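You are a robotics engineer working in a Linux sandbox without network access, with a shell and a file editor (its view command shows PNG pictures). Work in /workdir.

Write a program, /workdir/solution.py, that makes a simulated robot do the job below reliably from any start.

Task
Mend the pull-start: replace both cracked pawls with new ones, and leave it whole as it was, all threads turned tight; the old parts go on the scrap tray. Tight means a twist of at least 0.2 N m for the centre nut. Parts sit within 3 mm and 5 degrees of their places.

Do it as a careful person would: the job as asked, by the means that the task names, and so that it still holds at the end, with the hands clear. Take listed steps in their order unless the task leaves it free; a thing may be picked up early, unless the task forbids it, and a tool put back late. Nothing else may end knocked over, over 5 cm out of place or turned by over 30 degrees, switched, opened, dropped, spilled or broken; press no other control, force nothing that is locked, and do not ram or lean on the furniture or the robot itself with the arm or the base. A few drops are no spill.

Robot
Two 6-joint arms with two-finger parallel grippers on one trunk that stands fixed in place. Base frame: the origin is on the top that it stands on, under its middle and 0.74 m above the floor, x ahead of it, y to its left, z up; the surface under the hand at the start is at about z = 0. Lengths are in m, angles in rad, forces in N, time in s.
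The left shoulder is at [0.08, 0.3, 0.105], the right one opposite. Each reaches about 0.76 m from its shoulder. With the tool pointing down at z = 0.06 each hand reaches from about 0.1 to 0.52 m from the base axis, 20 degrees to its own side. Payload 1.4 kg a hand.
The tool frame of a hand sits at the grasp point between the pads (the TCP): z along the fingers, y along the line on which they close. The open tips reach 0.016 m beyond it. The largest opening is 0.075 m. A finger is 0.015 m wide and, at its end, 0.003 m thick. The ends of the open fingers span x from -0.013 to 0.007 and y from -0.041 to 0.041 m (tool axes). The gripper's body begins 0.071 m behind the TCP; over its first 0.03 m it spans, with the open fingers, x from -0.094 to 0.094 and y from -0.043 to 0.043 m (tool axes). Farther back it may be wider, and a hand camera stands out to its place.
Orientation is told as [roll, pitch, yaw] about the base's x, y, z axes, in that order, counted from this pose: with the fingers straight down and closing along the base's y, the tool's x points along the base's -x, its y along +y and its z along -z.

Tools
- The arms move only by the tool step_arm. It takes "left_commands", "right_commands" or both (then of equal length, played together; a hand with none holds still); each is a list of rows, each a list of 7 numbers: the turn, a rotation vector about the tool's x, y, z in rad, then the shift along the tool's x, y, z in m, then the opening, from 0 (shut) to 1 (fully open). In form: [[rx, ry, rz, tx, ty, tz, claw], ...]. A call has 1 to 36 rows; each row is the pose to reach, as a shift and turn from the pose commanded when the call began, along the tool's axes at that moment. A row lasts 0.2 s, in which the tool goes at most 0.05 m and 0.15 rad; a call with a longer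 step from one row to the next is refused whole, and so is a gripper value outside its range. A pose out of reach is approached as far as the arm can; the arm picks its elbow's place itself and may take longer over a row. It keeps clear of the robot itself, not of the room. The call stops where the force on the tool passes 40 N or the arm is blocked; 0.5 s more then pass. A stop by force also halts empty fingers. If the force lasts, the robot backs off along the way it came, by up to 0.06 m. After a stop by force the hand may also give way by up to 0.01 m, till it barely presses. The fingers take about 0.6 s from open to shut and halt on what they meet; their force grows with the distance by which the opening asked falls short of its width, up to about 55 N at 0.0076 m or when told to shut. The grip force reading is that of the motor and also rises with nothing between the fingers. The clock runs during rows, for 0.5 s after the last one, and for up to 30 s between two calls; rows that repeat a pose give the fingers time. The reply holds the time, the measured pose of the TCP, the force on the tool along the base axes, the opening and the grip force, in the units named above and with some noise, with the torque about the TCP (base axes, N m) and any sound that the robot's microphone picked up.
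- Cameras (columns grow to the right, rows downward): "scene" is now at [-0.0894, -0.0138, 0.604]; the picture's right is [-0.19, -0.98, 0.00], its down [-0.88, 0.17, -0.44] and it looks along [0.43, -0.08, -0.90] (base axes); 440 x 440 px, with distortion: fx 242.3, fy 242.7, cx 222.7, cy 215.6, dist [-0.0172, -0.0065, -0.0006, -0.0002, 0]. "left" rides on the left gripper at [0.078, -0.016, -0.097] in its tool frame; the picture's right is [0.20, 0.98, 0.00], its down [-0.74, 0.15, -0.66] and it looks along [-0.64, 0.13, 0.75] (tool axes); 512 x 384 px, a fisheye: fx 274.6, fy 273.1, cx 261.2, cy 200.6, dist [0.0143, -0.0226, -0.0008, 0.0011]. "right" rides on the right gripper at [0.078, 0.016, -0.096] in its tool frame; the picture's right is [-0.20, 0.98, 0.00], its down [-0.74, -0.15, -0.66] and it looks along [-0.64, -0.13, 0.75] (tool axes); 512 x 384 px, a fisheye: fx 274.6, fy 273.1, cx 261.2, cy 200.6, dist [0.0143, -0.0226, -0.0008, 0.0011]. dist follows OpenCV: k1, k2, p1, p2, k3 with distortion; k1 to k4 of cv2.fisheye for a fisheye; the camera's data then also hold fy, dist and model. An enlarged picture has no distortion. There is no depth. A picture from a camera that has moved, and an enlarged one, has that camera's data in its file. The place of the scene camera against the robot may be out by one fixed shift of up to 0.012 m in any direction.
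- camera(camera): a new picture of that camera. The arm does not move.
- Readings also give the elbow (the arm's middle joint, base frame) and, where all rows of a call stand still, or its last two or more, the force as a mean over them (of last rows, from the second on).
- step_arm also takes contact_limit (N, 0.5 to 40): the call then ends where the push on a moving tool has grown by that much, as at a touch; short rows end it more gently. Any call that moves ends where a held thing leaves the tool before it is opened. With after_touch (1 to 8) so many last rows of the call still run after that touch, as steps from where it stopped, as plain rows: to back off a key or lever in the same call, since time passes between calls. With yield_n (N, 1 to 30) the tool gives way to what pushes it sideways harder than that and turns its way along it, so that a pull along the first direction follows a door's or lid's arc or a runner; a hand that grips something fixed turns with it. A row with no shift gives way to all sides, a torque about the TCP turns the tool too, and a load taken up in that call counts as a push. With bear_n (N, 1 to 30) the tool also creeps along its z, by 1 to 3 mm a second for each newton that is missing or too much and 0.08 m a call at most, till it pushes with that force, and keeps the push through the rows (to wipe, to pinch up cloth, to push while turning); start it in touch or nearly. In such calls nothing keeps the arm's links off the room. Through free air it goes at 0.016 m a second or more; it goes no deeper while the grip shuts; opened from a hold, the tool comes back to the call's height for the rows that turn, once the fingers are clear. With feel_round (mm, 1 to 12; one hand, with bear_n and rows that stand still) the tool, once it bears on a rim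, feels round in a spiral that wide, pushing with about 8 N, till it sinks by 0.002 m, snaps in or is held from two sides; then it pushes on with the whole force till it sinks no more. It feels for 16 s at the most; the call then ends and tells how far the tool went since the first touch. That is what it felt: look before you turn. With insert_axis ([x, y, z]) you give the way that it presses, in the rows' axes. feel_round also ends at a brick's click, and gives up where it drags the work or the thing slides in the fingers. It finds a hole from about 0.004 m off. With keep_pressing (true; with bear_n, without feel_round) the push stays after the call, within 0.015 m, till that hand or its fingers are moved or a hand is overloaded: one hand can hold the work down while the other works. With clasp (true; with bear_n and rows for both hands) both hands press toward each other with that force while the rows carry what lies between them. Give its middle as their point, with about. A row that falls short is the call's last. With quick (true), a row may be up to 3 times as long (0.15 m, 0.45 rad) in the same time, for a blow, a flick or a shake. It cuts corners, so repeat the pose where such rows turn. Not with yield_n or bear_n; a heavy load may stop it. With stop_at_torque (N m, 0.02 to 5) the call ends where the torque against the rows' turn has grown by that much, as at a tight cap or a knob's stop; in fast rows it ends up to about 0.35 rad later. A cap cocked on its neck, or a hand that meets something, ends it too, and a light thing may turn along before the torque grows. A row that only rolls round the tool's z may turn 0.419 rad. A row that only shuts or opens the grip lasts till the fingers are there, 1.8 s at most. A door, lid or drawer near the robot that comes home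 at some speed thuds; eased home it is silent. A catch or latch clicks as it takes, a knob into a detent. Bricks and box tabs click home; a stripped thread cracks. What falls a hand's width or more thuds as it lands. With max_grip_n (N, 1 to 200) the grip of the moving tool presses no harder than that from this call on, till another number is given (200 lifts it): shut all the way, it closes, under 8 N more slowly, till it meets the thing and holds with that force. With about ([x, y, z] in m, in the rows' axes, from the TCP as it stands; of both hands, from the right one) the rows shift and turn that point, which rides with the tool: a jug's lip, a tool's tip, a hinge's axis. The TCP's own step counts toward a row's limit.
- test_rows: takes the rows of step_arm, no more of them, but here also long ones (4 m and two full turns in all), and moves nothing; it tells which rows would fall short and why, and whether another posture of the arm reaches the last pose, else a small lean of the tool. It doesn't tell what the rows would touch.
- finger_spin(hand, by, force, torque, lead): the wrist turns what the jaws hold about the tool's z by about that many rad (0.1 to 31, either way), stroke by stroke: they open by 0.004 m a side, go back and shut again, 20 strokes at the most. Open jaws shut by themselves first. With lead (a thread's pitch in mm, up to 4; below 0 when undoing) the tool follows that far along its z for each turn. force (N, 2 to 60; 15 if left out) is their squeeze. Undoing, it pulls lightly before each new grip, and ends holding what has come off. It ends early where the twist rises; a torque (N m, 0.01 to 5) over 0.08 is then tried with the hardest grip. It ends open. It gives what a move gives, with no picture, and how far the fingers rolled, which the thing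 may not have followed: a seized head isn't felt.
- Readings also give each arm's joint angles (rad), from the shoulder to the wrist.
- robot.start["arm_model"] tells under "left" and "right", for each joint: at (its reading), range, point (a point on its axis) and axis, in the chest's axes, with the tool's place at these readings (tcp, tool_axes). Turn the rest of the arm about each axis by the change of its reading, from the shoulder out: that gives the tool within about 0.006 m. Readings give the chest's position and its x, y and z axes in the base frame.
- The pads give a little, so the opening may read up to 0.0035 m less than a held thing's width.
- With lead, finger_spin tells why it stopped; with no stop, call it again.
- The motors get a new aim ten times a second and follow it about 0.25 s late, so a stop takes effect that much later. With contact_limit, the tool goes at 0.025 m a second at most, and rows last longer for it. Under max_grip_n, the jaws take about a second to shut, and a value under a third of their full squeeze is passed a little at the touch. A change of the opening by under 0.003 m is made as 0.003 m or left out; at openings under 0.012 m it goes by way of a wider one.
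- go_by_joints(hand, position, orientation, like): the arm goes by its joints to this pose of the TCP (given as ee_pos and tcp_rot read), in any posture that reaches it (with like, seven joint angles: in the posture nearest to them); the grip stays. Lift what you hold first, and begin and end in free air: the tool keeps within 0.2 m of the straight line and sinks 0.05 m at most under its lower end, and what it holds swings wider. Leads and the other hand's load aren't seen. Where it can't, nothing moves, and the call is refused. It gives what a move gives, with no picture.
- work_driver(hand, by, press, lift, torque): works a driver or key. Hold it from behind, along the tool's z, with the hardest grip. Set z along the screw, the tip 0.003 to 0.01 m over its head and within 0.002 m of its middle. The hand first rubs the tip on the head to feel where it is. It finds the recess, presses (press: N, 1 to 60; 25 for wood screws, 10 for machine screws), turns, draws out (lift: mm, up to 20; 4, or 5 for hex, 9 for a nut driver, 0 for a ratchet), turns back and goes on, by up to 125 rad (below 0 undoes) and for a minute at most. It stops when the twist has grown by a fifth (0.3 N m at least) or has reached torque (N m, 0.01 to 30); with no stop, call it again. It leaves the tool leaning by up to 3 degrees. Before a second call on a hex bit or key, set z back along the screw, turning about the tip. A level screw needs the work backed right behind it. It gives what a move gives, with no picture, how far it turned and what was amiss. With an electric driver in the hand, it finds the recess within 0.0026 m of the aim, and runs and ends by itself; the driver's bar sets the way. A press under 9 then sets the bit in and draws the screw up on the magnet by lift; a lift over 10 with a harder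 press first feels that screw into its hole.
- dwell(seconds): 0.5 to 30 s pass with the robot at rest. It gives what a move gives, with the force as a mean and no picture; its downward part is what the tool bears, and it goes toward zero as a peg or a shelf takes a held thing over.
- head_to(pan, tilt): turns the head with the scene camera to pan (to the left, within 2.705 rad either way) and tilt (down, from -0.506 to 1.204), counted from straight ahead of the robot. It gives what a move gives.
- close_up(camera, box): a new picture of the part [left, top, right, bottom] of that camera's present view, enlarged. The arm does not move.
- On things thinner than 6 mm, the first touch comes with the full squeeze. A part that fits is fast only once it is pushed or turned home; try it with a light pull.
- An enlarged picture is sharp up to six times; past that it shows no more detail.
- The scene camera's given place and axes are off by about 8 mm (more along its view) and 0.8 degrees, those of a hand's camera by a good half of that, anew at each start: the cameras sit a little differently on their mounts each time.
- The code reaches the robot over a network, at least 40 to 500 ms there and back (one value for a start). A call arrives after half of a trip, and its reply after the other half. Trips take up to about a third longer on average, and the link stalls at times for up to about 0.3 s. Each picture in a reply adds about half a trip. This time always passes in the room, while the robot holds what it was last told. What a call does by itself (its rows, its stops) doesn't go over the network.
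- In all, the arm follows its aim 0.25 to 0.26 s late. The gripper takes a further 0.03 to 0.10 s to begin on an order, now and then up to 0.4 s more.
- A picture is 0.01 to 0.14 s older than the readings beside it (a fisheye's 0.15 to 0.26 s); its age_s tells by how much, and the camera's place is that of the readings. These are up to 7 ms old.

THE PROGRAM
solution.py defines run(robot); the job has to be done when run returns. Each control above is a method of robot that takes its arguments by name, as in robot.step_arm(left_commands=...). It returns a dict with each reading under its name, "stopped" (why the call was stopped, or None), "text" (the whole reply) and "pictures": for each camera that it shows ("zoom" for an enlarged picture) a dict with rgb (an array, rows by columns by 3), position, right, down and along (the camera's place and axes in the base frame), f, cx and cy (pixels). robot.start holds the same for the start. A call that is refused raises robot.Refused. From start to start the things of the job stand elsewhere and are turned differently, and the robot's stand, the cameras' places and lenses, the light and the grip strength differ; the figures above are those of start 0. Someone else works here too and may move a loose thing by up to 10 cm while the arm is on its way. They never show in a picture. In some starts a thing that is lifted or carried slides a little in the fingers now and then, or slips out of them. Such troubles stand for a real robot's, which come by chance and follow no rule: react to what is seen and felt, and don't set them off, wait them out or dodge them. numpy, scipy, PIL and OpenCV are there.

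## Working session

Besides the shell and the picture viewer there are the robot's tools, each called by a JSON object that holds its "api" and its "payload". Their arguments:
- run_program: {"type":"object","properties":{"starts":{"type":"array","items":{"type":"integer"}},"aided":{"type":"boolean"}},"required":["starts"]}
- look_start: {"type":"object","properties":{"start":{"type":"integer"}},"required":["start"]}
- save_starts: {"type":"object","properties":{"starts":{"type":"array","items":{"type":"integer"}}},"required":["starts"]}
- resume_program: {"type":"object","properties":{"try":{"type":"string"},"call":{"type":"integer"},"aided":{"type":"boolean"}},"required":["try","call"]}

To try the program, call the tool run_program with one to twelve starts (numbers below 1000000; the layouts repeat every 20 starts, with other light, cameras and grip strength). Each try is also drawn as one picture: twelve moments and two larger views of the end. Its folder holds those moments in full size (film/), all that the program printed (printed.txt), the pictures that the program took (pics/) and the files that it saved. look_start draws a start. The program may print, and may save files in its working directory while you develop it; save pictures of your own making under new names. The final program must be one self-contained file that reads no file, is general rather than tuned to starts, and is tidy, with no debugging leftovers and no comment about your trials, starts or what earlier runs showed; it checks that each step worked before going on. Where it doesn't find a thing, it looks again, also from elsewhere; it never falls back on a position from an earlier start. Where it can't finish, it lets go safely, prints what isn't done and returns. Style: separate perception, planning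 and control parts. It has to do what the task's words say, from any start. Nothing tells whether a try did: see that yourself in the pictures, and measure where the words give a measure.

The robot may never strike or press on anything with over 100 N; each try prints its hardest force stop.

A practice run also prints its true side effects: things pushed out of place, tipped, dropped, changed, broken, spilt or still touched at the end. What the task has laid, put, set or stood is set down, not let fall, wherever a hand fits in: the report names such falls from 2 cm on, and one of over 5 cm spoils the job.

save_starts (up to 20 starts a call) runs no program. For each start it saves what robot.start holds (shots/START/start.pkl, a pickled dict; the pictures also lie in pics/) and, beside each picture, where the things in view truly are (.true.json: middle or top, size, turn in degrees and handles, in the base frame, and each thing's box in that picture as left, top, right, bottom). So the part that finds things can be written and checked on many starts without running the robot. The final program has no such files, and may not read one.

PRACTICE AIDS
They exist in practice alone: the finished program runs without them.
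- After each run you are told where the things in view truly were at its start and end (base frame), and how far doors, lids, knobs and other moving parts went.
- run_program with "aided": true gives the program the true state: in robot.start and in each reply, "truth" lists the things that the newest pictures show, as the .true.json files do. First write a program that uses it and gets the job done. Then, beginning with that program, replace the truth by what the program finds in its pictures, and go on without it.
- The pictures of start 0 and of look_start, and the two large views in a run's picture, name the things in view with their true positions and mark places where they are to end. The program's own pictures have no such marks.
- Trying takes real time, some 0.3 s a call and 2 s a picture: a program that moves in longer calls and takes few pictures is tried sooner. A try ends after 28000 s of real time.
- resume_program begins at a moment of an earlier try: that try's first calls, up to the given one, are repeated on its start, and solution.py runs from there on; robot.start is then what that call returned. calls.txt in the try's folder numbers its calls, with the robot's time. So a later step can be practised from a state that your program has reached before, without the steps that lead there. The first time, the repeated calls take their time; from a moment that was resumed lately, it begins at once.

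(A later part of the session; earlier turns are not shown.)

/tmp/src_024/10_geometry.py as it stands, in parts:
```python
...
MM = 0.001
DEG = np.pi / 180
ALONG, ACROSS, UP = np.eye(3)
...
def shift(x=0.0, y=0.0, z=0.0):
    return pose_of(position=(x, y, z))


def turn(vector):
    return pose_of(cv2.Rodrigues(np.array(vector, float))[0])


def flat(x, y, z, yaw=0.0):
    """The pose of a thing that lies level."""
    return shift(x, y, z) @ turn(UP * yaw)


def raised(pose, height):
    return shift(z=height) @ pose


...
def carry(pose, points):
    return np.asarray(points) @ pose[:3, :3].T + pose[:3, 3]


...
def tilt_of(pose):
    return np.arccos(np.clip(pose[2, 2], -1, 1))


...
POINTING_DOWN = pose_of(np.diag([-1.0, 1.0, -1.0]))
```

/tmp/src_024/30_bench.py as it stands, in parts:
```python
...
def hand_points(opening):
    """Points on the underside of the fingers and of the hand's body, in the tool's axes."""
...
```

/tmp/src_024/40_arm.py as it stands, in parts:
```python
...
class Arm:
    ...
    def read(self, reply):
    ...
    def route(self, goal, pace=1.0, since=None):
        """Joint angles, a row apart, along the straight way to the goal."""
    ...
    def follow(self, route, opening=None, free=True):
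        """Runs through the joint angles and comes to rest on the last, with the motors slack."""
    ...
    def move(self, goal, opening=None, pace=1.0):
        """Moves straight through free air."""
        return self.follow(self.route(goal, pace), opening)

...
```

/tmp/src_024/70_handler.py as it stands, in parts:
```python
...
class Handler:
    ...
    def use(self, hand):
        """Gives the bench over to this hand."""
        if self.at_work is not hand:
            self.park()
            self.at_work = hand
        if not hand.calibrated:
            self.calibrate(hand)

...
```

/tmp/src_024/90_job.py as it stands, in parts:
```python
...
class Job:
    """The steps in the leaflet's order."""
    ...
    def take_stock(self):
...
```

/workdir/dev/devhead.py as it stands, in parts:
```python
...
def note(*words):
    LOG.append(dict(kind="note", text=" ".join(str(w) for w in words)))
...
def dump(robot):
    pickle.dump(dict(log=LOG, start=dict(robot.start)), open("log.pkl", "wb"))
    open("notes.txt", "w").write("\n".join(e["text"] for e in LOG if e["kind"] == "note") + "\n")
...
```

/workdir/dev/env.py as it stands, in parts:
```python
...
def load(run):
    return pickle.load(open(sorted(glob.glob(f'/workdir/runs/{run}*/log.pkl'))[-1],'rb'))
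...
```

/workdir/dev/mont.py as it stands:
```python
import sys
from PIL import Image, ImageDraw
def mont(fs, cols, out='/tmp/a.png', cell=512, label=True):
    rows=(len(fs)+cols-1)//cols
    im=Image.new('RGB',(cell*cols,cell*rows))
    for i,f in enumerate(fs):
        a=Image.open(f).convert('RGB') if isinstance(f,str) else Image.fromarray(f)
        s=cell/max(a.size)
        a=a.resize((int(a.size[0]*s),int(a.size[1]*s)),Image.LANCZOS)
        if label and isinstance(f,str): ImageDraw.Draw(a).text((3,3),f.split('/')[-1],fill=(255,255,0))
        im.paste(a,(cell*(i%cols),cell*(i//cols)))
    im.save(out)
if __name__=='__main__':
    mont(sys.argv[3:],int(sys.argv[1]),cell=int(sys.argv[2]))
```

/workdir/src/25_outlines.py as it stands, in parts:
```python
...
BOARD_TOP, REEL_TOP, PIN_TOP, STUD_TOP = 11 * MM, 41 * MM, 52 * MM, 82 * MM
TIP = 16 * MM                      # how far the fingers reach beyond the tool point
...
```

```bash
cd /workdir; cat > /tmp/t3.py <<'EOF'
exec(open('/workdir/dev/env.py').read())
L=load('027_start5415')['log']
show=0
for i,e in enumerate(L):
    if e['kind']=='note' and e['text'].startswith(('grip','down','leg','LOST')): print(e['text'][:100])
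    if e['kind']=='play':
        print('   ',len(e['aims']),'aim-q',np.round((e['aims'][-1]-e['q'])*1000).astype(int),'q',e['q'].round(2),'tcp',(e['pose'][:3,3]*1000).round(0),'lean',round(180-tilt_of(e['pose'])/DEG),'F',e['F'],round(e['w']*1000,1))
    if e['kind']=='truth':
        for t in e['truth']:
            if t['name']=='centre nut' and (t['centre'],t.get('tilt'))!=show: show=(t['centre'],t.get('tilt')); print('      TRUE',show)
EOF
python3 /tmp/t3.py | head -110 | cut -c1-170
```

```text
      TRUE ([0.273, 0.198, 0.018], 180)
leg nut left 0.16 False [132.41  76.44 -48.2 ] [ 20.1  285.   271.54  28.94]
    9 aim-q [-2 -1 -3  4 -3 -2] q [ 0.15 -0.15  1.95  1.32  1.57 -0.11] tcp [249. 276. 124.] lean 0 F [-0.7  0.   0.1] 44.8
    14 aim-q [ 2 -4 -4  0  5  8] q [0.62 0.04 1.85 1.23 1.54 1.45] tcp [272. 117. 112.] lean 1 F [-0.5  1.  -0.3] 44.8
    18 aim-q [-1 -3 -2 -1  6  4] q [0.77 0.19 1.65 1.27 1.55 0.03] tcp [272. 116. 113.] lean 0 F [ 0.2 -1.6  0.3] 44.8
    18 aim-q [-1 -8  2  4  0  1] q [ 0.93  0.07  1.8   1.24  1.55 -1.38] tcp [274. 115. 112.] lean 0 F [0.1 0.1 0.1] 44.8
    18 aim-q [-3 -8 -3  3 -1 -6] q [ 0.18 -0.49  2.56  0.56  1.03 -0.74] tcp [274. 223.  54.] lean 40 F [-1.8  0.5  0.1] 39.9
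    5 aim-q [-5 -5  3  0 -2 -2] q [ 0.18 -0.46  2.65  0.44  1.04 -0.75] tcp [276. 224.  28.] lean 40 F [-0.5 -0.2 -0.5] 39.9
    4 aim-q [-3 -7 -1  5  1 -1] q [ 0.18 -0.46  2.65  0.44  1.04 -0.75] tcp [275. 225.  27.] lean 40 F [-0.5  0.2  0.7] 39.9
    2 aim-q [-5 -7 -1  6  0 -4] q [ 0.18 -0.46  2.65  0.44  1.04 -0.75] tcp [275. 224.  27.] lean 40 F [ 0.4 -0.4  0.4] 25.8
grip nut 25.8 [ 0.01 -0.2   0.15  0.67 -0.04 -0.54]
      TRUE ([0.278, 0.258, 0.053], 110)
    21 aim-q [-4 -5 -2  9 13  7] q [ 0.66  0.18  2.07  1.22  1.95 -0.87] tcp [285. 270.  66.] lean 30 F [-0.4  1.4 -1.1] 25.8
      TRUE ([0.277, 0.259, 0.033], 110)
    6 aim-q [ -2  21  15 -32  13   4] q [ 0.66  0.21  2.12  1.13  1.95 -0.86] tcp [284. 271.  46.] lean 29 F [-0.8 -0.3  7.8] 25.8
down nut 9.1 [-0.8 -0.3  7.8]
      TRUE ([0.277, 0.259, 0.049], 110)
    4 aim-q [ -3 -13  -4   9  10   1] q [ 0.66  0.19  2.08  1.2   1.96 -0.86] tcp [284. 271.  62.] lean 30 F [ 0.7  0.6 -0.5] 25.8
      TRUE ([0.278, 0.268, 0.053], 110)
    8 aim-q [-4 -8 -3  9 11 -2] q [ 0.63  0.16  2.09  1.21  1.96 -0.89] tcp [284. 280.  67.] lean 30 F [ 0.4  0.9 -0.4] 25.8
      TRUE ([0.279, 0.268, 0.033], 110)
    7 aim-q [ -2  15  16 -28  11   4] q [ 0.63  0.2   2.14  1.12  1.96 -0.89] tcp [285. 280.  46.] lean 30 F [-0.7 -0.3  7.6] 25.8
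down nut 9.0 [-0.7 -0.3  7.6]
      TRUE ([0.279, 0.268, 0.051], 110)
    4 aim-q [-2 -9  1  6  9 -2] q [ 0.63  0.17  2.09  1.2   1.96 -0.89] tcp [285. 280.  65.] lean 30 F [ 0.7 -0.7 -1.2] 25.8
      TRUE ([0.249, 0.299, 0.054], 110)
    9 aim-q [ 0 -7 -4 10  5  4] q [ 0.6   0.    2.26  1.18  1.98 -0.92] tcp [255. 311.  68.] lean 30 F [-0.4 -0.8 -0.9] 25.8
      TRUE ([0.249, 0.298, 0.026], 110)
    7 aim-q [-2  1  4 -6  7  4] q [ 0.6   0.06  2.32  1.06  1.97 -0.92] tcp [255. 310.  40.] lean 30 F [-0.6 -0.2  1.5] 25.8
down nut 3.0 [-0.6 -0.2  1.5]
      TRUE ([0.251, 0.318, 0.018], 180)
    2 aim-q [-1  1  4 -5  7  3] q [ 0.6   0.06  2.32  1.06  1.97 -0.92] tcp [255. 311.  40.] lean 30 F [-0.3 -0.5  1.2] 39.1
    5 aim-q [ 0 -8  1  6  6  5] q [ 0.6   0.01  2.26  1.18  1.97 -0.93] tcp [256. 311.  67.] lean 30 F [-0.5  0.2 -1.4] 39.1
leg nut left 0.18 False [-135.83  -78.42  -43.01] [ 76.16 246.54 280.    28.92]
    8 aim-q [ 0 -2  3  0  1  4] q [ 0.46  0.2   2.15  1.24  1.98 -0.71] tcp [260. 328.  58.] lean 35 F [ 0.   0.4 -0.2] 39.1
    5 aim-q [ 0 -3  4 -6  7  4] q [ 0.46  0.27  2.2   1.13  1.98 -0.71] tcp [259. 328.  29.] lean 35 F [-0.1  0.2  0.4] 39.1
    4 aim-q [-2  0  4 -6  5  1] q [ 0.46  0.28  2.19  1.14  1.98 -0.71] tcp [259. 328.  29.] lean 36 F [ 0.6 -0.5  0.9] 39.1
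    4 aim-q [-2 -2  5 -7  2  4] q [ 0.46  0.27  2.2   1.13  1.98 -0.71] tcp [259. 329.  29.] lean 35 F [-0.6  0.5  1. ] 39.1
    4 aim-q [-5  3  4 -6  2  3] q [ 0.46  0.28  2.19  1.13  1.98 -0.71] tcp [259. 328.  29.] lean 36 F [ 1.6 -1.   1.4] 39.1
    4 aim-q [-6  4  1 -6 -2  0] q [ 0.46  0.27  2.2   1.12  1.98 -0.7 ] tcp [259. 329.  29.] lean 35 F [-0.8  1.5  1.5] 39.1
    4 aim-q [ -4  -1   5 -14  -3   4] q [ 0.46  0.29  2.19  1.14  1.99 -0.7 ] tcp [259. 329.  29.] lean 37 F [-0.6 -0.6  1.7] 39.1
      TRUE ([0.25, 0.318, 0.018], 180)
    2 aim-q [ -3  -1   6 -13  -4   4] q [ 0.46  0.29  2.19  1.14  1.99 -0.7 ] tcp [259. 329.  29.] lean 37 F [ 0.  -1.3  0.7] 27.0
grip nut 27.0 [-0.17 -1.54 -0.78 -2.31  0.01  0.95]
      TRUE ([0.251, 0.318, 0.018], 180)
    23 aim-q [-167 -948  456 -504 -262  880] q [ 0.45  0.17  2.14  1.24  1.97 -0.65] tcp [259. 327.  63.] lean 34 F [ 0.3 -0.3  0.4] 8.7
    4 aim-q [-3 -1 -5  1  1  0] q [ 0.45  0.15  2.11  1.3   1.98 -0.65] tcp [257. 328.  76.] lean 34 F [-0.2  0.3 -0.6] 39.5
LOST nut
    18 aim-q [ 3  4 -2  3  3  3] q [ 0.08 -0.37  1.82  1.15  1.59  0.05] tcp [310. 301. 210.] lean 30 F [0.3 0.  0.6] 39.5
leg nut left 0.18 False [-122.23  -93.79  -38.66] [ 67.63 246.54 280.    28.93]
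    20 aim-q [ 1 -1 -3  4  1 -1] q [ 0.48  0.19  2.18  1.21  1.99 -0.74] tcp [259. 327.  55.] lean 35 F [-0.6 -0.3  0.7] 39.5
    5 aim-q [ 1  0  1 -1 -1  0] q [ 0.49  0.24  2.23  1.1   2.   -0.74] tcp [259. 327.  29.] lean 35 F [ 1.3 -0.4  0.7] 39.5
      TRUE ([0.25, 0.318, 0.018], 180)
    2 aim-q [ 1 -1  2 -4  0 -1] q [ 0.49  0.25  2.23  1.11  2.   -0.74] tcp [259. 327.  30.] lean 35 F [-0.4  1.1 -0.3] 27.0
grip nut 27.0 [-0.13 -0.27  0.1  -1.06  0.02  0.29]
      TRUE ([0.249, 0.279, 0.055], 129)
    24 aim-q [ -65 -382  217 -175  -87  312] q [ 0.36 -0.42  2.38  0.91  1.81 -0.08] tcp [250. 296.  69.] lean 20 F [ 1.2 -0.9  1.1] 27.0
    10 aim-q [ -64 -373  340 -307  -86  313] q [ 0.36 -0.42  2.38  0.91  1.81 -0.08] tcp [250. 296.  69.] lean 20 F [ 0.9 -0.6  0.8] 27.0
down nut 33.0 [ 0.9 -0.6  0.8]
      TRUE ([0.256, 0.267, 0.081], 128)
    10 aim-q [-103 -404  343 -271  -89  266] q [ 0.4  -0.39  2.27  0.99  1.81 -0.04] tcp [258. 283.  94.] lean 21 F [-0.6  0.5 -0.7] 27.0
      TRUE ([0.268, 0.262, 0.055], 129)
    5 aim-q [ 3  4 -5  0  2  4] q [ 0.4  -0.32  2.33  0.86  1.81 -0.04] tcp [270. 279.  69.] lean 21 F [-1.1 -1.1 -0.8] 27.0
      TRUE ([0.269, 0.262, 0.025], 129)
    7 aim-q [ 2  2  3 -7  2  3] q [ 0.4  -0.28  2.42  0.73  1.81 -0.03] tcp [271. 278.  39.] lean 20 F [ 0.1 -0.6  2. ] 27.0
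down nut 1.1 [ 0.1 -0.6  2. ]
      TRUE ([0.281, 0.261, 0.018], 180)
    2 aim-q [ 6  2  4 -7  2  6] q [ 0.4  -0.28  2.42  0.73  1.81 -0.04] tcp [271. 278.  39.] lean 20 F [-0.2 -1.   0.2] 39.1
    5 aim-q [ 3  2 -8 -5 -7  0] q [ 0.43 -0.31  2.34  0.86  1.82 -0.  ] tcp [266. 275.  64.] lean 20 F [-0.2 -0.5 -0.8] 39.1
leg nut left 0.18 False [166.03 -21.86  52.48] [-97.85 276.54 280.    28.93]
    23 aim-q [ 7 -1  1 -1 -7  1] q [-0.37  0.24  2.1   1.19  1.08  0.81] tcp [290. 290.  55.] lean 35 F [-0.2 -1.1 -0.6] 39.1
    5 aim-q [ 4  0  2 -7 -6  3] q [-0.37  0.31  2.14  1.09  1.08  0.81] tcp [290. 289.  29.] lean 35 F [-0.5 -1.4 -0.3] 39.1
    2 aim-q [ 4  1  2 -6 -5  2] q [-0.37  0.31  2.14  1.09  1.08  0.81] tcp [290. 289.  29.] lean 35 F [0.6 0.4 0.4] 26.2
grip nut 26.2 [ 0.11  0.1   0.04  0.29 -0.16  0.9 ]
      TRUE ([0.276, 0.262, 0.055], 109)
    25 aim-q [ 2  3 -2 -7 -1  0] q [ 0.24 -0.65  2.56  0.62  1.69  0.18] tcp [275. 280.  68.] lean 35 F [ 0.8  0.9 -0.7] 26.2
      TRUE ([0.279, 0.262, 0.026], 109)
    7 aim-q [ 4  3  1 -3 -3  8] q [ 0.24 -0.63  2.67  0.47  1.69  0.17] tcp [277. 280.  39.] lean 35 F [ 0.6 -0.1  0.6] 26.2
down nut 1.2 [ 0.6 -0.1  0.6]
      TRUE ([0.274, 0.259, 0.024], 90)
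    2 aim-q [ 3  3  1 -4 -3  8] q [ 0.24 -0.63  2.67  0.47  1.69  0.17] tcp [277. 280.  39.] lean 35 F [ 0.8  0.7 -0.1] 39.5
    5 aim-q [ 4  5 -4 -7 -2  2] q [ 0.24 -0.65  2.57  0.6   1.69  0.17] tcp [276. 281.  65.] lean 35 F [-0.9  0.3 -0.4] 39.5
leg nut left 0.08 False [ -0.   -67.96  -0.  ] [  0.   281.78 280.    16.01]
    14 aim-q [ 6  5 -7  7 -2  3] q [0.05 0.35 1.81 1.35 1.43 0.07] tcp [287. 281.  61.] lean 23 F [-2.  -0.5 -0.5] 39.5
    5 aim-q [ 7  3  0  1 -2  0] q [0.06 0.36 1.88 1.24 1.44 0.09] tcp [289. 279.  37.] lean 21 F [-0.3 -0.3  1. ] 39.5
    4 aim-q [ 6 -1 -8 -1 -4  1] q [0.06 0.36 1.89 1.24 1.44 0.09] tcp [285. 278.  36.] lean 22 F [-0.3  0.9 -0.2] 39.5
    4 aim-q [ 8 -4 -4 -2 -2  2] q [0.06 0.37 1.89 1.24 1.44 0.09] tcp [287. 278.  36.] lean 22 F [ 0.5 -0.5  0.8] 39.5
    4 aim-q [ 6 -3 -4 -2 -2  1] q [0.07 0.36 1.89 1.24 1.44 0.09] tcp [287. 278.  37.] lean 21 F [-0.3  0.1 -0.1] 39.5
    2 aim-q [ 6 -2 -5 -1 -2  1] q [0.07 0.36 1.89 1.24 1.44 0.09] tcp [287. 278.  37.] lean 21 F [ 0.2 -1.2  0.6] 27.0
grip nut 27.0 [ 0.02  0.29  0.11  0.13 -0.05 -0.62]
      TRUE ([0.278, 0.262, 0.051], 22)
    19 aim-q [  4  -5   1 -19  -2   2] q [ 0.3  -0.87  2.74  0.47  1.77  0.19] tcp [274. 281.  61.] lean 46 F [ 1.3 -0.5 -1.1] 27.0
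      TRUE ([0.28, 0.262, 0.021], 22)
    7 aim-q [  5   0   0 -16  -3   1] q [ 0.3  -0.86  2.86  0.32  1.78  0.19] tcp [275. 280.  31.] lean 47 F [ 1.1 -1.3  0. ] 27.0
down nut -0.1 [ 1.1 -1.3  0. ]
      TRUE ([0.276, 0.262, 0.018], 0)
    2 aim-q [  6   0   0 -16  -3   1] q [ 0.3  -0.86  2.86  0.32  1.78  0.19] tcp [275. 281.  31.] lean 47 F [ 0.4 -0.3  0.2] 38.8
    5 aim-q [ 6 11 -1 -7 -2  0] q [ 0.3  -0.89  2.76  0.45  1.78  0.19] tcp [276. 281.  60.] lean 48 F [ 0.  -0.4  0.1] 38.8
leg nut left 0.22 True [ -3.93  -9.48 -44.88] [  0.56 273.19 116.07  79.5 ]
    17 aim-q [ -70  601 -437  419 -265 -687] q [ 0.28 -0.79  2.69  0.5   1.72  0.09] tcp [276. 281.  61.] lean 43 F [-1.3 -0.5 -1.2] 38.8
    12 aim-q [ -70  635 -354  303 -265 -687] q [ 0.28 -0.79  2.69  0.5   1.72  0.09] tcp [276. 281.  62.] lean 43 F [-1.4 -0.8 -2. ] 38.8
    2 aim-q [ 6 -1 -2 -5 -2  2] q [ 0.28 -0.79  2.69  0.5   1.72  0.09] tcp [276. 281.  62.] lean 43 F [-1.7  0.2 -1. ] 38.8
    5 aim-q [ -5 -16   5 -12 -13   0] q [ 0.3  -0.78  2.57  0.61  1.74  0.1 ] tcp [276. 279.  88.] lean 42 F [ 0.7 -0.3 -0.2] 38.8
leg nut left 0.2 True [  0. -10.   0.] [  0.56 273.19 116.07  79.5 ]
    9 aim-q [  1  -5  -1 -11  -9   4] q [ 0.16 -0.19  2.25  0.9   1.59  0.14] tcp [277. 281.  58.] lean 10 F [-2.5  0.1 -1. ] 38.8
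    5 aim-q [ -1  -4   5 -12 -11  -1] q [ 0.16 -0.15  2.33  0.78  1.59  0.15] tcp [281. 280.  32.] lean 10 F [0.8 0.8 1.2] 38.8
    4 aim-q [  2  -4   2 -11  -6   1] q [ 0.16 -0.15  2.33  0.78  1.59  0.15] tcp [280. 280.  31.] lean 10 F [-0.8  0.2 -0.5] 38.8
      TRUE ([0.276, 0.263, 0.018], 0)
    2 aim-q [  4  -4   2 -11  -6   1] q [ 0.16 -0.15  2.33  0.78  1.59  0.14] tcp [280. 281.  31.] lean 10 F [-1.8 -0.8  0.4] 27.0
grip nut 27.0 [ 0.29 -0.29  0.14  0.05 -0.39  0.15]
```

```bash
cd /workdir; cat > /tmp/t3.py <<'EOF'
exec(open('/workdir/dev/env.py').read())
L=load('027_start5415')['log']
P=[e for e in L if e['kind']=='play']
for i,e in enumerate(P):
    d=np.abs(e['aims'][-1]-e['q']).max()
    if d>0.025:
        print(i,'\n',e['pose'].round(3),'\nM',e['M'],'\n',e['text'][:1500],'\n',e['aims'][::3].round(2))
EOF
python3 /tmp/t3.py | cut -c1-400 | grep -v "^right\|^chest\|^head\|^left_\(ee\|tcp\|grip\|grasp\|mom\|ft\)"
```

```text
9 
 [[-0.    1.   -0.    0.28]
 [ 0.87  0.    0.49  0.27]
 [ 0.49 -0.   -0.87  0.05]
 [ 0.    0.    0.    1.  ]] 
M [-0.91  0.24  0.04] 
 time_s: 422.5
left_joint angles: [0.66, 0.213, 0.0, 2.119, 1.131, 1.953, -0.862]
left_elbow: [0.12, 0.2531, 0.3628]
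left joints allow a turn about the tool's z of: [1.222, -3.142]
 [[ 0.65  0.21  2.12  1.14  1.97 -0.85]
 [ 0.65  0.24  2.14  1.09  1.97 -0.85]]
12 
 [[ 0.    1.   -0.01  0.28]
 [ 0.87  0.    0.49  0.28]
 [ 0.49 -0.01 -0.87  0.05]
 [ 0.    0.    0.    1.  ]] 
M [-0.86  0.14  0.01] 
 time_s: 428.5
left_joint angles: [0.63, 0.199, 0.0, 2.136, 1.121, 1.962, -0.894]
left_elbow: [0.1182, 0.2569, 0.3644]
left joints allow a turn about the tool's z of: [1.047, -3.142]
 [[ 0.63  0.18  2.12  1.17  1.98 -0.9 ]
 [ 0.63  0.22  2.16  1.09  1.98 -0.9 ]
 [ 0.63  0.21  2.15  1.09  1.97 -0.89]]
26 
 [[-0.34  0.93 -0.16  0.26]
 [ 0.76  0.37  0.53  0.33]
 [ 0.55  0.05 -0.83  0.06]
 [ 0.    0.    0.    1.  ]] 
M [ 0.01  0.01 -0.04] 
 time_s: 463.1
left_joint angles: [0.452, 0.175, 0.0, 2.14, 1.241, 1.974, -0.653]
left_elbow: [0.119, 0.271, 0.3649]
left joints allow a turn about the tool's z of: [1.396, -2.967]
stopped in row 4 (left hand): the held thing left the tool; the commanded pose is now the measured one 
 [[ 0.46  0.24  2.16  1.21  1.99 -0.7 ]
 [ 0.44  0.15  2.15  1.23  1.96 -0.63]
 [ 0.41 -0.01  2.2   1.14  1.91 -0.44]
 [ 0.38 -0.19  2.27  1.03  1.85 -0.26]
 [ 0.34 -0.39  2.38  0.91  1.8  -0.07]
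 [ 0.3  -0.62  2.5   0.8   1.74  0.11]
 [ 0.28 -0.79  2.6   0.73  1.7   0.23]
 [ 0.28 -0.79  2.6   0.73  1.7   0.23]]
32 
 [[-0.89  0.34  0.31  0.25]
 [ 0.4   0.9   0.15  0.3 ]
 [-0.23  0.26 -0.94  0.07]
 [ 0.    0.    0.    1.  ]] 
M [0. 0. 0.] 
 time_s: 485.6
left_joint angles: [0.36, -0.414, 0.0, 2.384, 0.906, 1.806, -0.084]
left_elbow: [-0.0209, 0.3301, 0.347]
left hand out of reach, approached as far as the arm can: row 15 (row 15: the arm would meet the robot's body; short by 0.004 m and 0.122 rad)
left joints allow a turn about the tool's z of: [2.094, -2.269]
 [[ 0.48  0.2   2.19  1.19  2.   -0.74]
 [ 0.47  0.12  2.18  1.21  1.97 -0.67]
 [ 0.44 -0.03  2.21  1.12  1.92 -0.48]
 [ 0.4  -0.19  2.28  1.03  1.87 -0.3 ]
 [ 0.37 -0.37  2.37  0.92  1.82 -0.12]
 [ 0.33 -0.58  2.48  0.82  1.77  0.06]
 [ 0.29 -0.81  2.61  0.72  1.71  0.23]
 [ 0.29 -0.81  2.61  0.72  1.71  0.23]]
33 
 [[-0.89  0.34  0.31  0.25]
 [ 0.4   0.9   0.15  0.3 ]
 [-0.23  0.26 -0.94  0.07]
 [ 0.    0.    0.    1.  ]] 
M [ 0.03  0.02 -0.02] 
 time_s: 486.5
left_joint angles: [0.36, -0.414, 0.0, 2.384, 0.906, 1.806, -0.084]
left_elbow: [-0.0209, 0.3301, 0.347]
left hand out of reach, approached as far as the arm can: row 1 (row 1: the arm would meet the robot's body; short by 0.006 m and 0.122 rad)
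left joints allow a turn about the tool's z of: [2.094, -2.269]
 [[ 0.34 -0.49  2.45  0.84  1.78 -0.01]
 [ 0.3  -0.72  2.62  0.69  1.73  0.17]
 [ 0.29 -0.78  2.73  0.59  1.71  0.24]
 [ 0.3  -0.79  2.72  0.6   1.72  0.23]]
34 
 [[-0.89  0.33  0.32  0.26]
 [ 0.39  0.91  0.14  0.28]
 [-0.25  0.25 -0.94  0.09]
 [ 0.    0.    0.    1.  ]] 
M [-0.02 -0.03  0.  ] 
 time_s: 489.2
left_joint angles: [0.398, -0.393, 0.0, 2.271, 0.991, 1.808, -0.037]
left_elbow: [-0.015, 0.3311, 0.349]
left joints allow a turn about the tool's z of: [2.269, -2.269]
 [[ 0.31 -0.69  2.63  0.69  1.74  0.15]
 [ 0.33 -0.57  2.48  0.82  1.76  0.05]
 [ 0.29 -0.81  2.62  0.71  1.71  0.23]
 [ 0.29 -0.8   2.61  0.72  1.72  0.23]]
56 
 [[-0.73  0.08  0.68  0.28]
 [ 0.1   0.99 -0.02  0.28]
 [-0.68  0.05 -0.73  0.06]
 [ 0.    0.    0.    1.  ]] 
M [ 0.   -0.04  0.04] 
 time_s: 576.2
left_joint angles: [0.276, -0.792, 0.0, 2.688, 0.494, 1.721, 0.094]
left_elbow: [-0.1021, 0.3458, 0.2899]
left hand out of reach, approached as far as the arm can: row 4 (row 4: the arm would meet the robot's body; short by 0.002 m and 0.087 rad)
left joints allow a turn about the tool's z of: [0.0, -2.094]
 [[ 0.31 -0.9   2.74  0.46  1.77  0.2 ]
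 [ 0.28 -0.72  2.64  0.53  1.7   0.03]
 [ 0.25 -0.5   2.48  0.67  1.61 -0.2 ]
 [ 0.22 -0.31  2.33  0.83  1.51 -0.44]
 [ 0.2  -0.18  2.24  0.93  1.45 -0.6 ]
 [ 0.2  -0.18  2.26  0.9   1.45 -0.6 ]]
57 
 [[-0.73  0.08  0.68  0.28]
 [ 0.1   0.99 -0.02  0.28]
 [-0.68  0.05 -0.73  0.06]
 [ 0.    0.    0.    1.  ]] 
M [-0.02 -0.03  0.03] 
 time_s: 577.9
left_joint angles: [0.276, -0.792, 0.0, 2.688, 0.494, 1.721, 0.094]
left_elbow: [-0.1021, 0.3458, 0.2899]
left hand out of reach, approached as far as the arm can: row 1 (row 1: the arm would meet the robot's body; short by 0.002 m and 0.122 rad)
left joints allow a turn about the tool's z of: [0.0, -2.094]
 [[ 0.27 -0.7   2.62  0.54  1.68  0.  ]
 [ 0.24 -0.46  2.47  0.67  1.58 -0.25]
 [ 0.21 -0.24  2.32  0.83  1.48 -0.51]
 [ 0.2  -0.15  2.34  0.79  1.45 -0.6 ]]
```

```bash
cd /workdir; ls runs/027_start5415/film; python3 -c "
from PIL import Image
im=Image.open('runs/027_start5415/film.png'); print(im.size)"; cat > /tmp/t4.py <<'EOF'
exec(open('/workdir/dev/env.py').read())
import os
n=0; out=[]
for run in sorted(os.listdir('/workdir/runs')):
    f=f'/workdir/runs/{run}/log.pkl'
    if not os.path.exists(f): continue
    try: L=pickle.load(open(f,'rb'))['log']
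    except Exception as e: continue
    P=[e for e in L if e['kind']=='play' and 'text' in e and 'pose' in e]
    k=[e for e in P if "robot's body" in e['text'] or 'meet' in e['text']]
    n+=len(P)
    for e in P: out.append((run,e['side'],e['q'],e['pose'],'meet' in e['text'],e['aims'],e['before'],[l for l in e['text'].split('\n') if 'meet' in l]))
    if k: print(run,len(k),len(P))
pickle.dump(out,open('/tmp/plays.pkl','wb')); print(n)
EOF
python3 /tmp/t4.py
```

```text
00_0s.png
01_21s.png
02_62s.png
03_89s.png
04_135s.png
05_177s.png
06_252s.png
07_314s.png
08_385s.png
09_458s.png
10_557s.png
11_611s.png
(1280, 1000)Traceback (most recent call last):
  File "/tmp/t4.py", line 9, in <module>
    P=[e for e in L if e['kind']=='play' and 'text' in e and 'pose' in e]
                       ~^^^^^^^^
KeyError: 'kind'
```

View /workdir/runs/027_start5415/film.png

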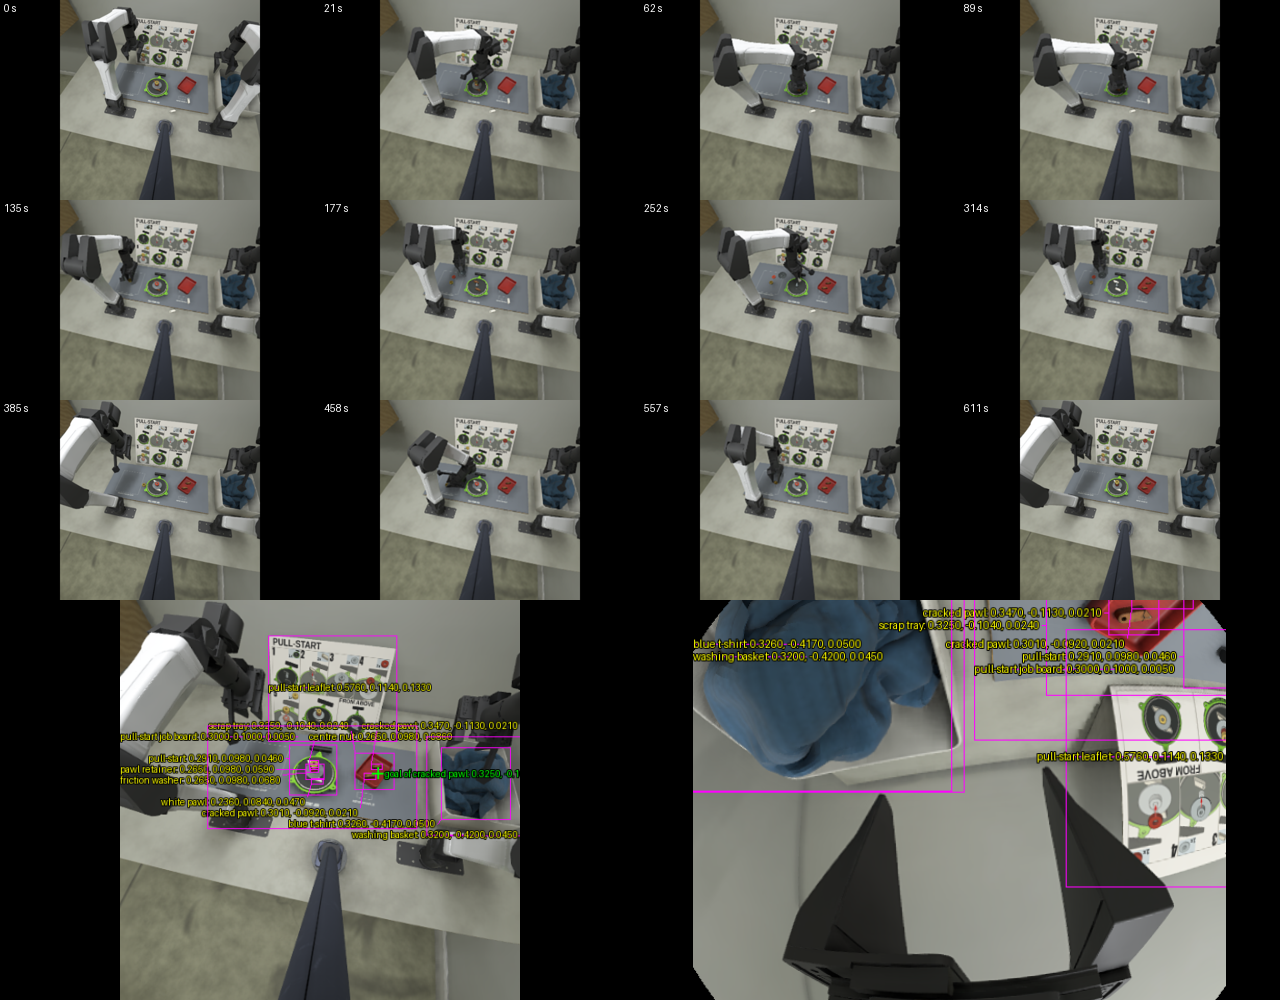

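```bash
cd /workdir; sed -i "s/if e\['kind'\]=='play' and/if e.get('kind')=='play' and/" /tmp/t4.py; python3 /tmp/t4.py; python3 -c "
from PIL import Image
import numpy as np
ims=[Image.open('runs/027_start5415/film/'+f).convert('RGB') for f in ('00_0s.png','09_458s.png','11_611s.png','06_252s.png')]
print(ims[0].size)
w,h=ims[0].size
ims=[im.crop((int(.0*w),0,int(.6*w),int(.6*h))).resize((700,700),Image.LANCZOS).point(lambda v:255*(v/255)**0.55) for im in ims]
Image.fromarray(np.vstack([np.hstack(ims[:2]),np.hstack(ims[2:])])).save('/tmp/g.png')"
```

```text
012_start36 4 258
016_start136 3 406
018_start136 3 213
018_start149 3 345
018_start155 1 200
027_start5415 4 74
17138
(640, 400)
```

View /tmp/g.png

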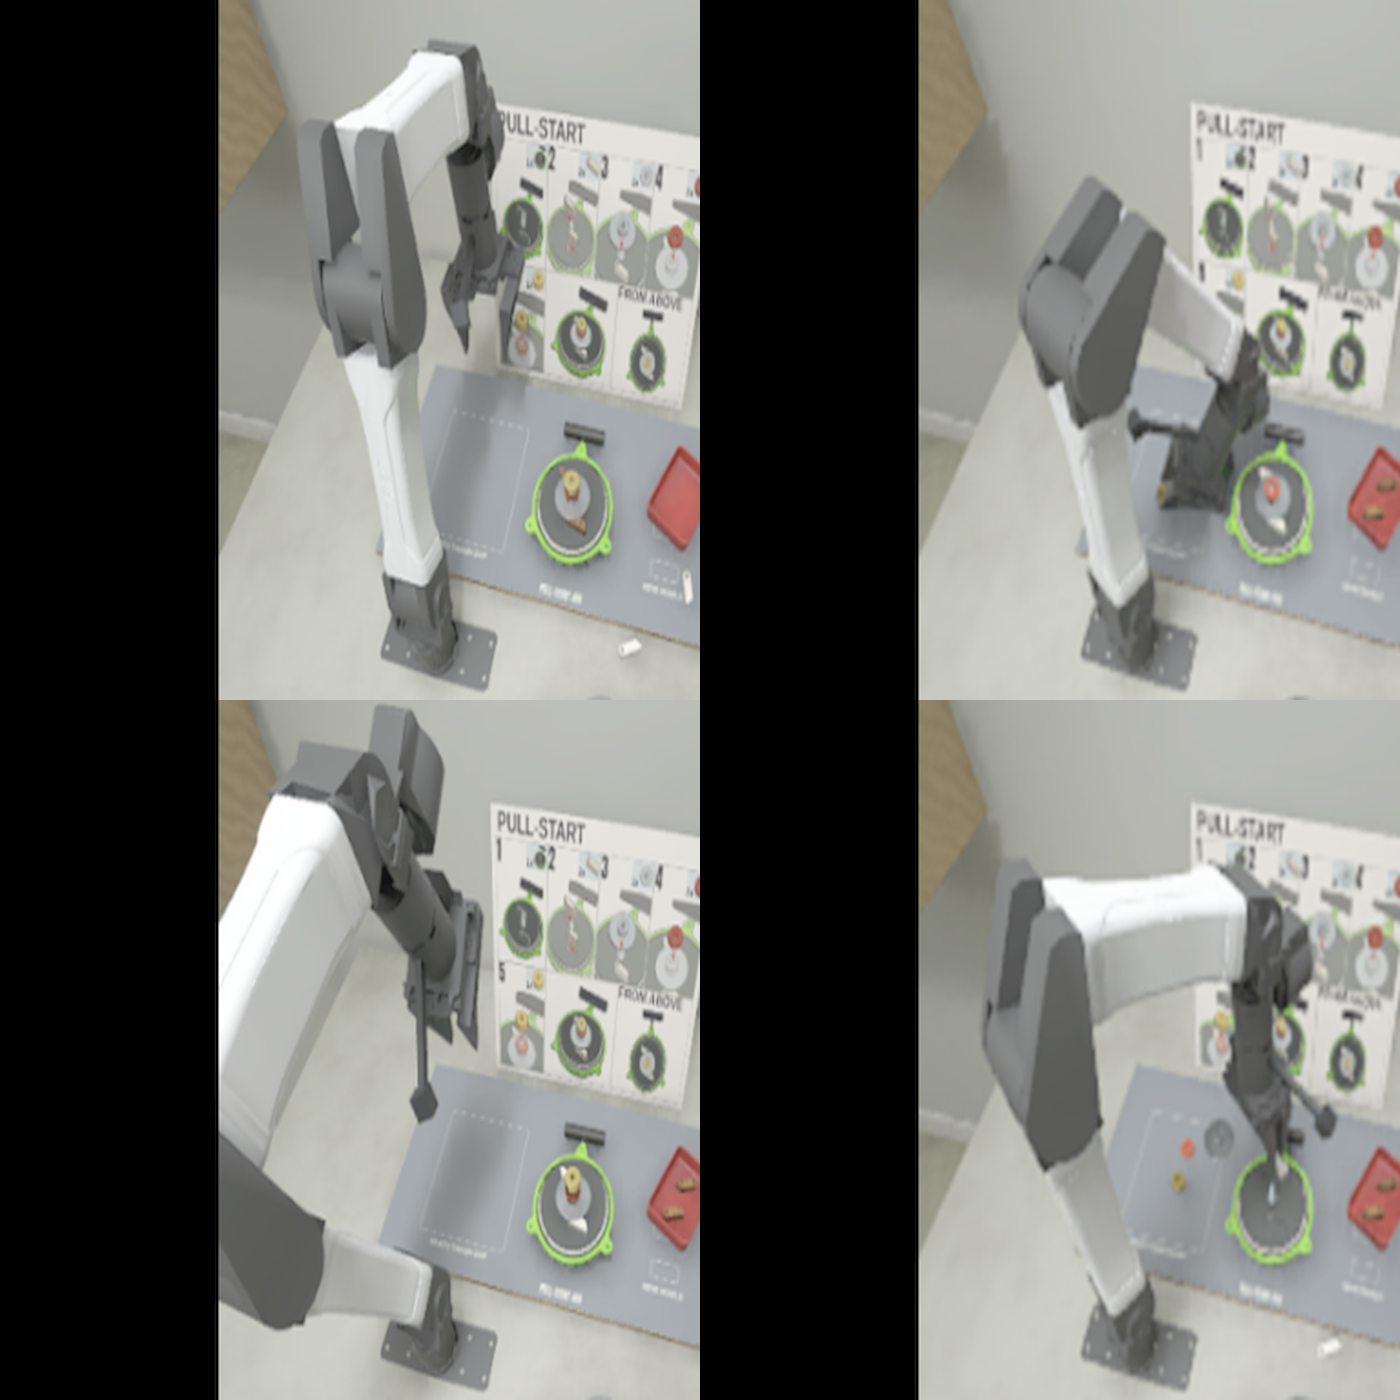

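```bash
cd /workdir; cat > exp/probe.py <<'EOF'
def _probe(robot):
    job = Job(robot); job.take_stock(); H = job.handler; hand = H.hands[0]; arm = hand.arm; H.use(hand)
    for opening in (0.03,):
      for lean in (36, 44, 52, 62, -44, -52, -62):
        x = 0.27 if lean > 0 else 0.40
        def tool(z): return flat(x, 0.3, z) @ POINTING_DOWN @ turn(ACROSS * lean * DEG) @ shift(z=-TIP)
        low = -(carry(tool(0), hand_points(opening))[:, 2].min())
        z = BOARD_TOP + low + 0.036
        arm.move(tool(z + 0.02), opening); arm.move(tool(z), pace=0.3)
        while z > BOARD_TOP - 0.002:
            z -= 0.004
            arm.follow(arm.route(tool(z), 0.15), free=False)
            tip = carry(arm.pose, UP * TIP)
            note("probe", lean, "aim", round(z / MM - 11, 1), "tip", round(tip[2] / MM - 11, 1), "lean", round(180 - tilt_of(arm.pose) / DEG, 1), "model", round(low / MM, 1), arm.force, arm.moment)
            if arm.force[2] > 5: break
        arm.move(raised(arm.pose, 0.05))
def run(robot): _probe(robot)
EOF
python3 dev/build.py exp/probe.py; cat > /tmp/t5.py <<'EOF'
exec(open('/workdir/dev/env.py').read())
P=pickle.load(open('/tmp/plays.pkl','rb'))
for run,side,q,pose,m,aims,before,txt in P:
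    if m: print(run,side,q.round(2),pose[:3,3].round(3),txt[0][60:])
EOF
python3 /tmp/t5.py
```

```text
2460 lines
012_start36 right [ 0.84 -0.71  2.33  1.07  1.43 -0.3 ] [ 0.16 -0.17  0.11] ow 11 (row 11: the arm would meet the robot's body; short by 0.023 m and 0.122 rad)
012_start36 right [ 0.84 -0.71  2.33  1.07  1.43 -0.3 ] [ 0.16 -0.18  0.11] ow 1 (row 1: the arm would meet the robot's body; short by 0.02 m and 0.087 rad)
012_start36 right [ 1.18 -0.65  2.36  1.01  1.43 -0.29] [ 0.12 -0.14  0.1 ] ow 3 (row 3: the arm would meet the robot's body; short by 0.003 m and 0.017 rad)
012_start36 right [ 1.18 -0.65  2.36  1.01  1.43 -0.29] [ 0.12 -0.14  0.1 ] ow 1 (row 1: the arm would meet the robot's body; short by 0.022 m and 0.087 rad)
016_start136 right [ 1.61 -0.23  2.26  0.89  1.47 -0.36] [ 0.07 -0.1   0.06] ow 19 (row 19: the arm would meet the robot's body; short by 0.014 m and 0.0 rad)
016_start136 right [ 1.61 -0.23  2.25  0.89  1.47 -0.36] [ 0.08 -0.1   0.05] ow 1 (row 1: the arm would meet the robot's body; short by 0.014 m and 0.035 rad)
016_start136 right [ 1.61 -0.22  2.35  0.77  1.47 -0.34] [ 0.07 -0.1   0.03] ow 2 (row 2: the arm would meet the robot's body; short by 0.007 m and 0.017 rad)
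018_start136 right [ 1.61 -0.23  2.26  0.89  1.48 -0.36] [ 0.07 -0.1   0.06] ow 19 (row 19: the arm would meet the robot's body; short by 0.012 m and 0.0 rad)
018_start136 right [ 1.62 -0.23  2.32  0.81  1.48 -0.35] [ 0.07 -0.1   0.04] ow 2 (row 2: the arm would meet the robot's body; short by 0.018 m and 0.017 rad)
018_start136 right [ 1.62 -0.23  2.35  0.78  1.48 -0.32] [ 0.07 -0.1   0.03] ow 2 (row 2: the arm would meet the robot's body; short by 0.01 m and 0.017 rad)
018_start149 right [ 0.46 -0.73  2.39  0.92  1.39 -0.3 ] [ 0.21 -0.2   0.12] ow 7 (row 7: the arm would meet the robot's body; short by 0.012 m and 0.052 rad)
018_start149 right [ 0.46 -0.73  2.39  0.92  1.39 -0.3 ] [ 0.21 -0.2   0.12] ow 1 (row 1: the arm would meet the robot's body; short by 0.019 m and 0.087 rad)
018_start149 left [-0.88 -0.19  2.35  1.35  1.71  1.13] [0.14 0.36 0.06] w 19 (row 19: the arm would meet the robot's body; short by 0.005 m and 0.035 rad)
018_start155 left [ 1.19  0.93  0.7   1.47  1.5  -0.53] [ 0.24 -0.11  0.06] w 12 (row 12: the arm would meet the other arm; short by 0.005 m and 0.0 rad)
027_start5415 left [ 0.36 -0.42  2.38  0.91  1.81 -0.08] [0.25 0.3  0.07] w 15 (row 15: the arm would meet the robot's body; short by 0.004 m and 0.122 rad)
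027_start5415 left [ 0.36 -0.42  2.38  0.91  1.81 -0.08] [0.25 0.3  0.07] w 1 (row 1: the arm would meet the robot's body; short by 0.006 m and 0.122 rad)
027_start5415 left [ 0.28 -0.79  2.69  0.5   1.72  0.09] [0.28 0.28 0.06] w 4 (row 4: the arm would meet the robot's body; short by 0.002 m and 0.087 rad)
027_start5415 left [ 0.28 -0.79  2.69  0.5   1.72  0.09] [0.28 0.28 0.06] w 1 (row 1: the arm would meet the robot's body; short by 0.002 m and 0.122 rad)
```

{"api": "run_program", "payload": {"starts": [15], "aided": true}}

```text
start 15: the program crashed; ended at 98 s after 55 calls; force stops 0; side effects: none; picture: runs/028_start15/film.png
truly, at the start (base frame, m): white pawl middle [0.207, -0.126, 0.017], turned -168.0 degrees; white pawl middle [0.121, -0.033, 0.006], turned -63.0 degrees; pawl retainer middle [0.265, 0.1, 0.059], turned -90.0 degrees; friction washer middle [0.265, 0.1, 0.068], turned -90.0 degrees; centre nut middle [0.265, 0.1, 0.079], turned -90.0 degrees; cracked pawl middle [0.236, 0.086, 0.047], turned -105.0 degrees; cracked pawl middle [0.294, 0.114, 0.047], turned 75.0 degrees; scrap tray middle [0.325, -0.104, 0.024], turned 152.0 degrees; blue t-shirt middle [0.326, -0.417, 0.05], its own corners (two of the hem, then the upper outer ends) [[0.369, -0.318, 0.006], [0.35, -0.35, 0.005], [0.286, -0.32, 0.034], [0.301, -0.32, 0.008]], the middle of its top edge [0.305, -0.475, 0.082], 12% lying open; washing basket middle [0.32, -0.42, 0.045], turned 0.0 degrees; pull-start job board middle [0.3, 0.1, 0.005], turned -90.0 degrees; pull-start middle [0.291, 0.1, 0.046], turned -90.0 degrees; pull-start leaflet middle [0.576, 0.114, 0.133], turned -89.0 degrees
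truly, at the end (base frame, m): white pawl middle [0.207, -0.126, 0.017], turned -168.0 degrees; white pawl middle [0.121, -0.033, 0.006], turned -63.0 degrees; pawl retainer middle [0.265, 0.1, 0.059], turned -90.0 degrees; friction washer middle [0.265, 0.1, 0.068], turned -90.0 degrees; centre nut middle [0.265, 0.1, 0.079], turned -90.0 degrees; cracked pawl middle [0.236, 0.086, 0.047], turned -105.0 degrees; cracked pawl middle [0.294, 0.114, 0.047], turned 75.0 degrees; scrap tray middle [0.325, -0.104, 0.024], turned 153.0 degrees; pull-start job board middle [0.3, 0.1, 0.005], turned -90.0 degrees; pull-start middle [0.291, 0.1, 0.046], turned -90.0 degrees; blue t-shirt middle [0.326, -0.417, 0.05], its own corners (two of the hem, then the upper outer ends) [[0.369, -0.318, 0.006], [0.35, -0.35, 0.005], [0.286, -0.32, 0.034], [0.301, -0.32, 0.008]], the middle of its top edge [0.305, -0.475, 0.082], 12% lying open; washing basket middle [0.32, -0.42, 0.045], turned 0.0 degrees; pull-start leaflet middle [0.576, 0.114, 0.133], turned -89.0 degrees
Traceback (most recent call last):
  File "solution.py", line 2457, in run
    _run(robot)
    ~~~~^^^^^^^
  File "solution.py", line 2450, in run
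    def run(robot): _probe(robot)
                    ~~~~~~^^^^^^^
  File "solution.py", line 2442, in _probe
    arm.move(tool(z + 0.02), opening); arm.move(tool(z), pace=0.3)
    ~~~~~~~~^^^^^^^^^^^^^^^^^^^^^^^^^
  File "solution.py", line 1227, in move
    return self.follow(self.route(goal, pace), opening)
                       ~~~~~~~~~~^^^^^^^^^^^^
  File "solution.py", line 1177, in route
    start, (goal, end) = self.calibration.pose(since), self.within_reach(goal)
                                                       ~~~~~~~~~~~~~~~~~^^^^^^
  File "solution.py", line 1172, in within_reach
    raise Hindered(f"the {self.side} arm cannot reach a place")
<run_path>.Hindered: the left arm cannot reach a place
```

```bash
cd /workdir; grep "^probe\|TEXT" runs/028_start15/notes.txt
```

```text
probe 36 aim 35.8 tip 33.5 lean 35.7 model 3.8 [ 1.9  0.6 -0.8] [-0.01  0.    0.03]
probe 36 aim 31.8 tip 31.7 lean 36.1 model 3.8 [ 0.9 -0.1  0. ] [ 0.03  0.05 -0.02]
probe 36 aim 27.8 tip 27.8 lean 36.0 model 3.8 [ 0.4 -0.7 -0.2] [ 0.03  0.   -0.01]
probe 36 aim 23.8 tip 23.4 lean 36.0 model 3.8 [-1.3  0.7 -0.4] [ 0.01 -0.02  0.02]
probe 36 aim 19.8 tip 20.3 lean 35.9 model 3.8 [ 1.3  0.7 -0.9] [0.02 0.02 0.  ]
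probe 36 aim 15.8 tip 17.1 lean 36.0 model 3.8 [1.5 0.2 0.5] [ 0.    0.01 -0.01]
probe 36 aim 11.8 tip 12.9 lean 35.9 model 3.8 [-0.1  0.4 -0.6] [ 0.05 -0.02 -0.04]
probe 36 aim 7.8 tip 7.9 lean 36.3 model 3.8 [ 0.2  0.8 -0.5] [ 0.01 -0.05  0.02]
probe 36 aim 3.8 tip 4.0 lean 36.1 model 3.8 [-1.  -0.2  0.4] [-0.03 -0.01 -0.01]
probe 36 aim -0.2 tip 3.5 lean 36.1 model 3.8 [ 0.4 -0.2  0.4] [-0.01  0.    0.  ]
probe 36 aim -4.2 tip 3.3 lean 36.2 model 3.8 [-0.2  0.4  2.6] [ 0.04 -0.02 -0.01]
probe 44 aim 36.5 tip 12.9 lean 37.8 model 4.5 [-2.2  0.8 -0.7] [0.03 0.   0.03]
probe 44 aim 32.5 tip 11.2 lean 38.6 model 4.5 [-0.6  0.5 -1.6] [0.02 0.   0.01]
probe 44 aim 28.5 tip 9.3 lean 39.4 model 4.5 [-1.8  0.4 -0.5] [ 0.   -0.03  0.  ]
probe 44 aim 24.5 tip 9.1 lean 39.8 model 4.5 [-0.3 -0.4  0.7] [-0.02  0.03 -0.01]
probe 44 aim 20.5 tip 8.0 lean 40.2 model 4.5 [-2.2  0.9  0. ] [ 0.04 -0.05  0.  ]
probe 44 aim 16.5 tip 7.9 lean 40.2 model 4.5 [-1.7  0.2  1.5] [ 0.01 -0.22 -0.06]
probe 44 aim 12.5 tip 8.0 lean 40.4 model 4.5 [0.5 0.2 2.5] [ 0.01 -0.33 -0.09]
probe 44 aim 8.5 tip 8.0 lean 40.4 model 4.5 [2.3 0.5 4.7] [ 0.06 -0.43 -0.03]
probe 44 aim 4.5 tip 7.8 lean 40.4 model 4.5 [ 1.2 -0.2  6.5] [ 0.1  -0.67 -0.12]
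probe 52 aim 52.5 tip 9.1 lean 40.6 model 20.5 [0.7 0.1 0.3] [ 0.01 -0.02  0.01]
probe 52 aim 48.5 tip 10.0 lean 41.4 model 20.5 [-0.7  0.1  2.4] [-0.01 -0.16 -0.03]
probe 52 aim 44.5 tip 9.9 lean 41.3 model 20.5 [-4.1 -1.   3. ] [ 0.04 -0.44  0.  ]
probe 52 aim 40.5 tip 8.3 lean 40.8 model 20.5 [-4.8 -1.2  5.4] [ 0.11 -0.89 -0.09]
```

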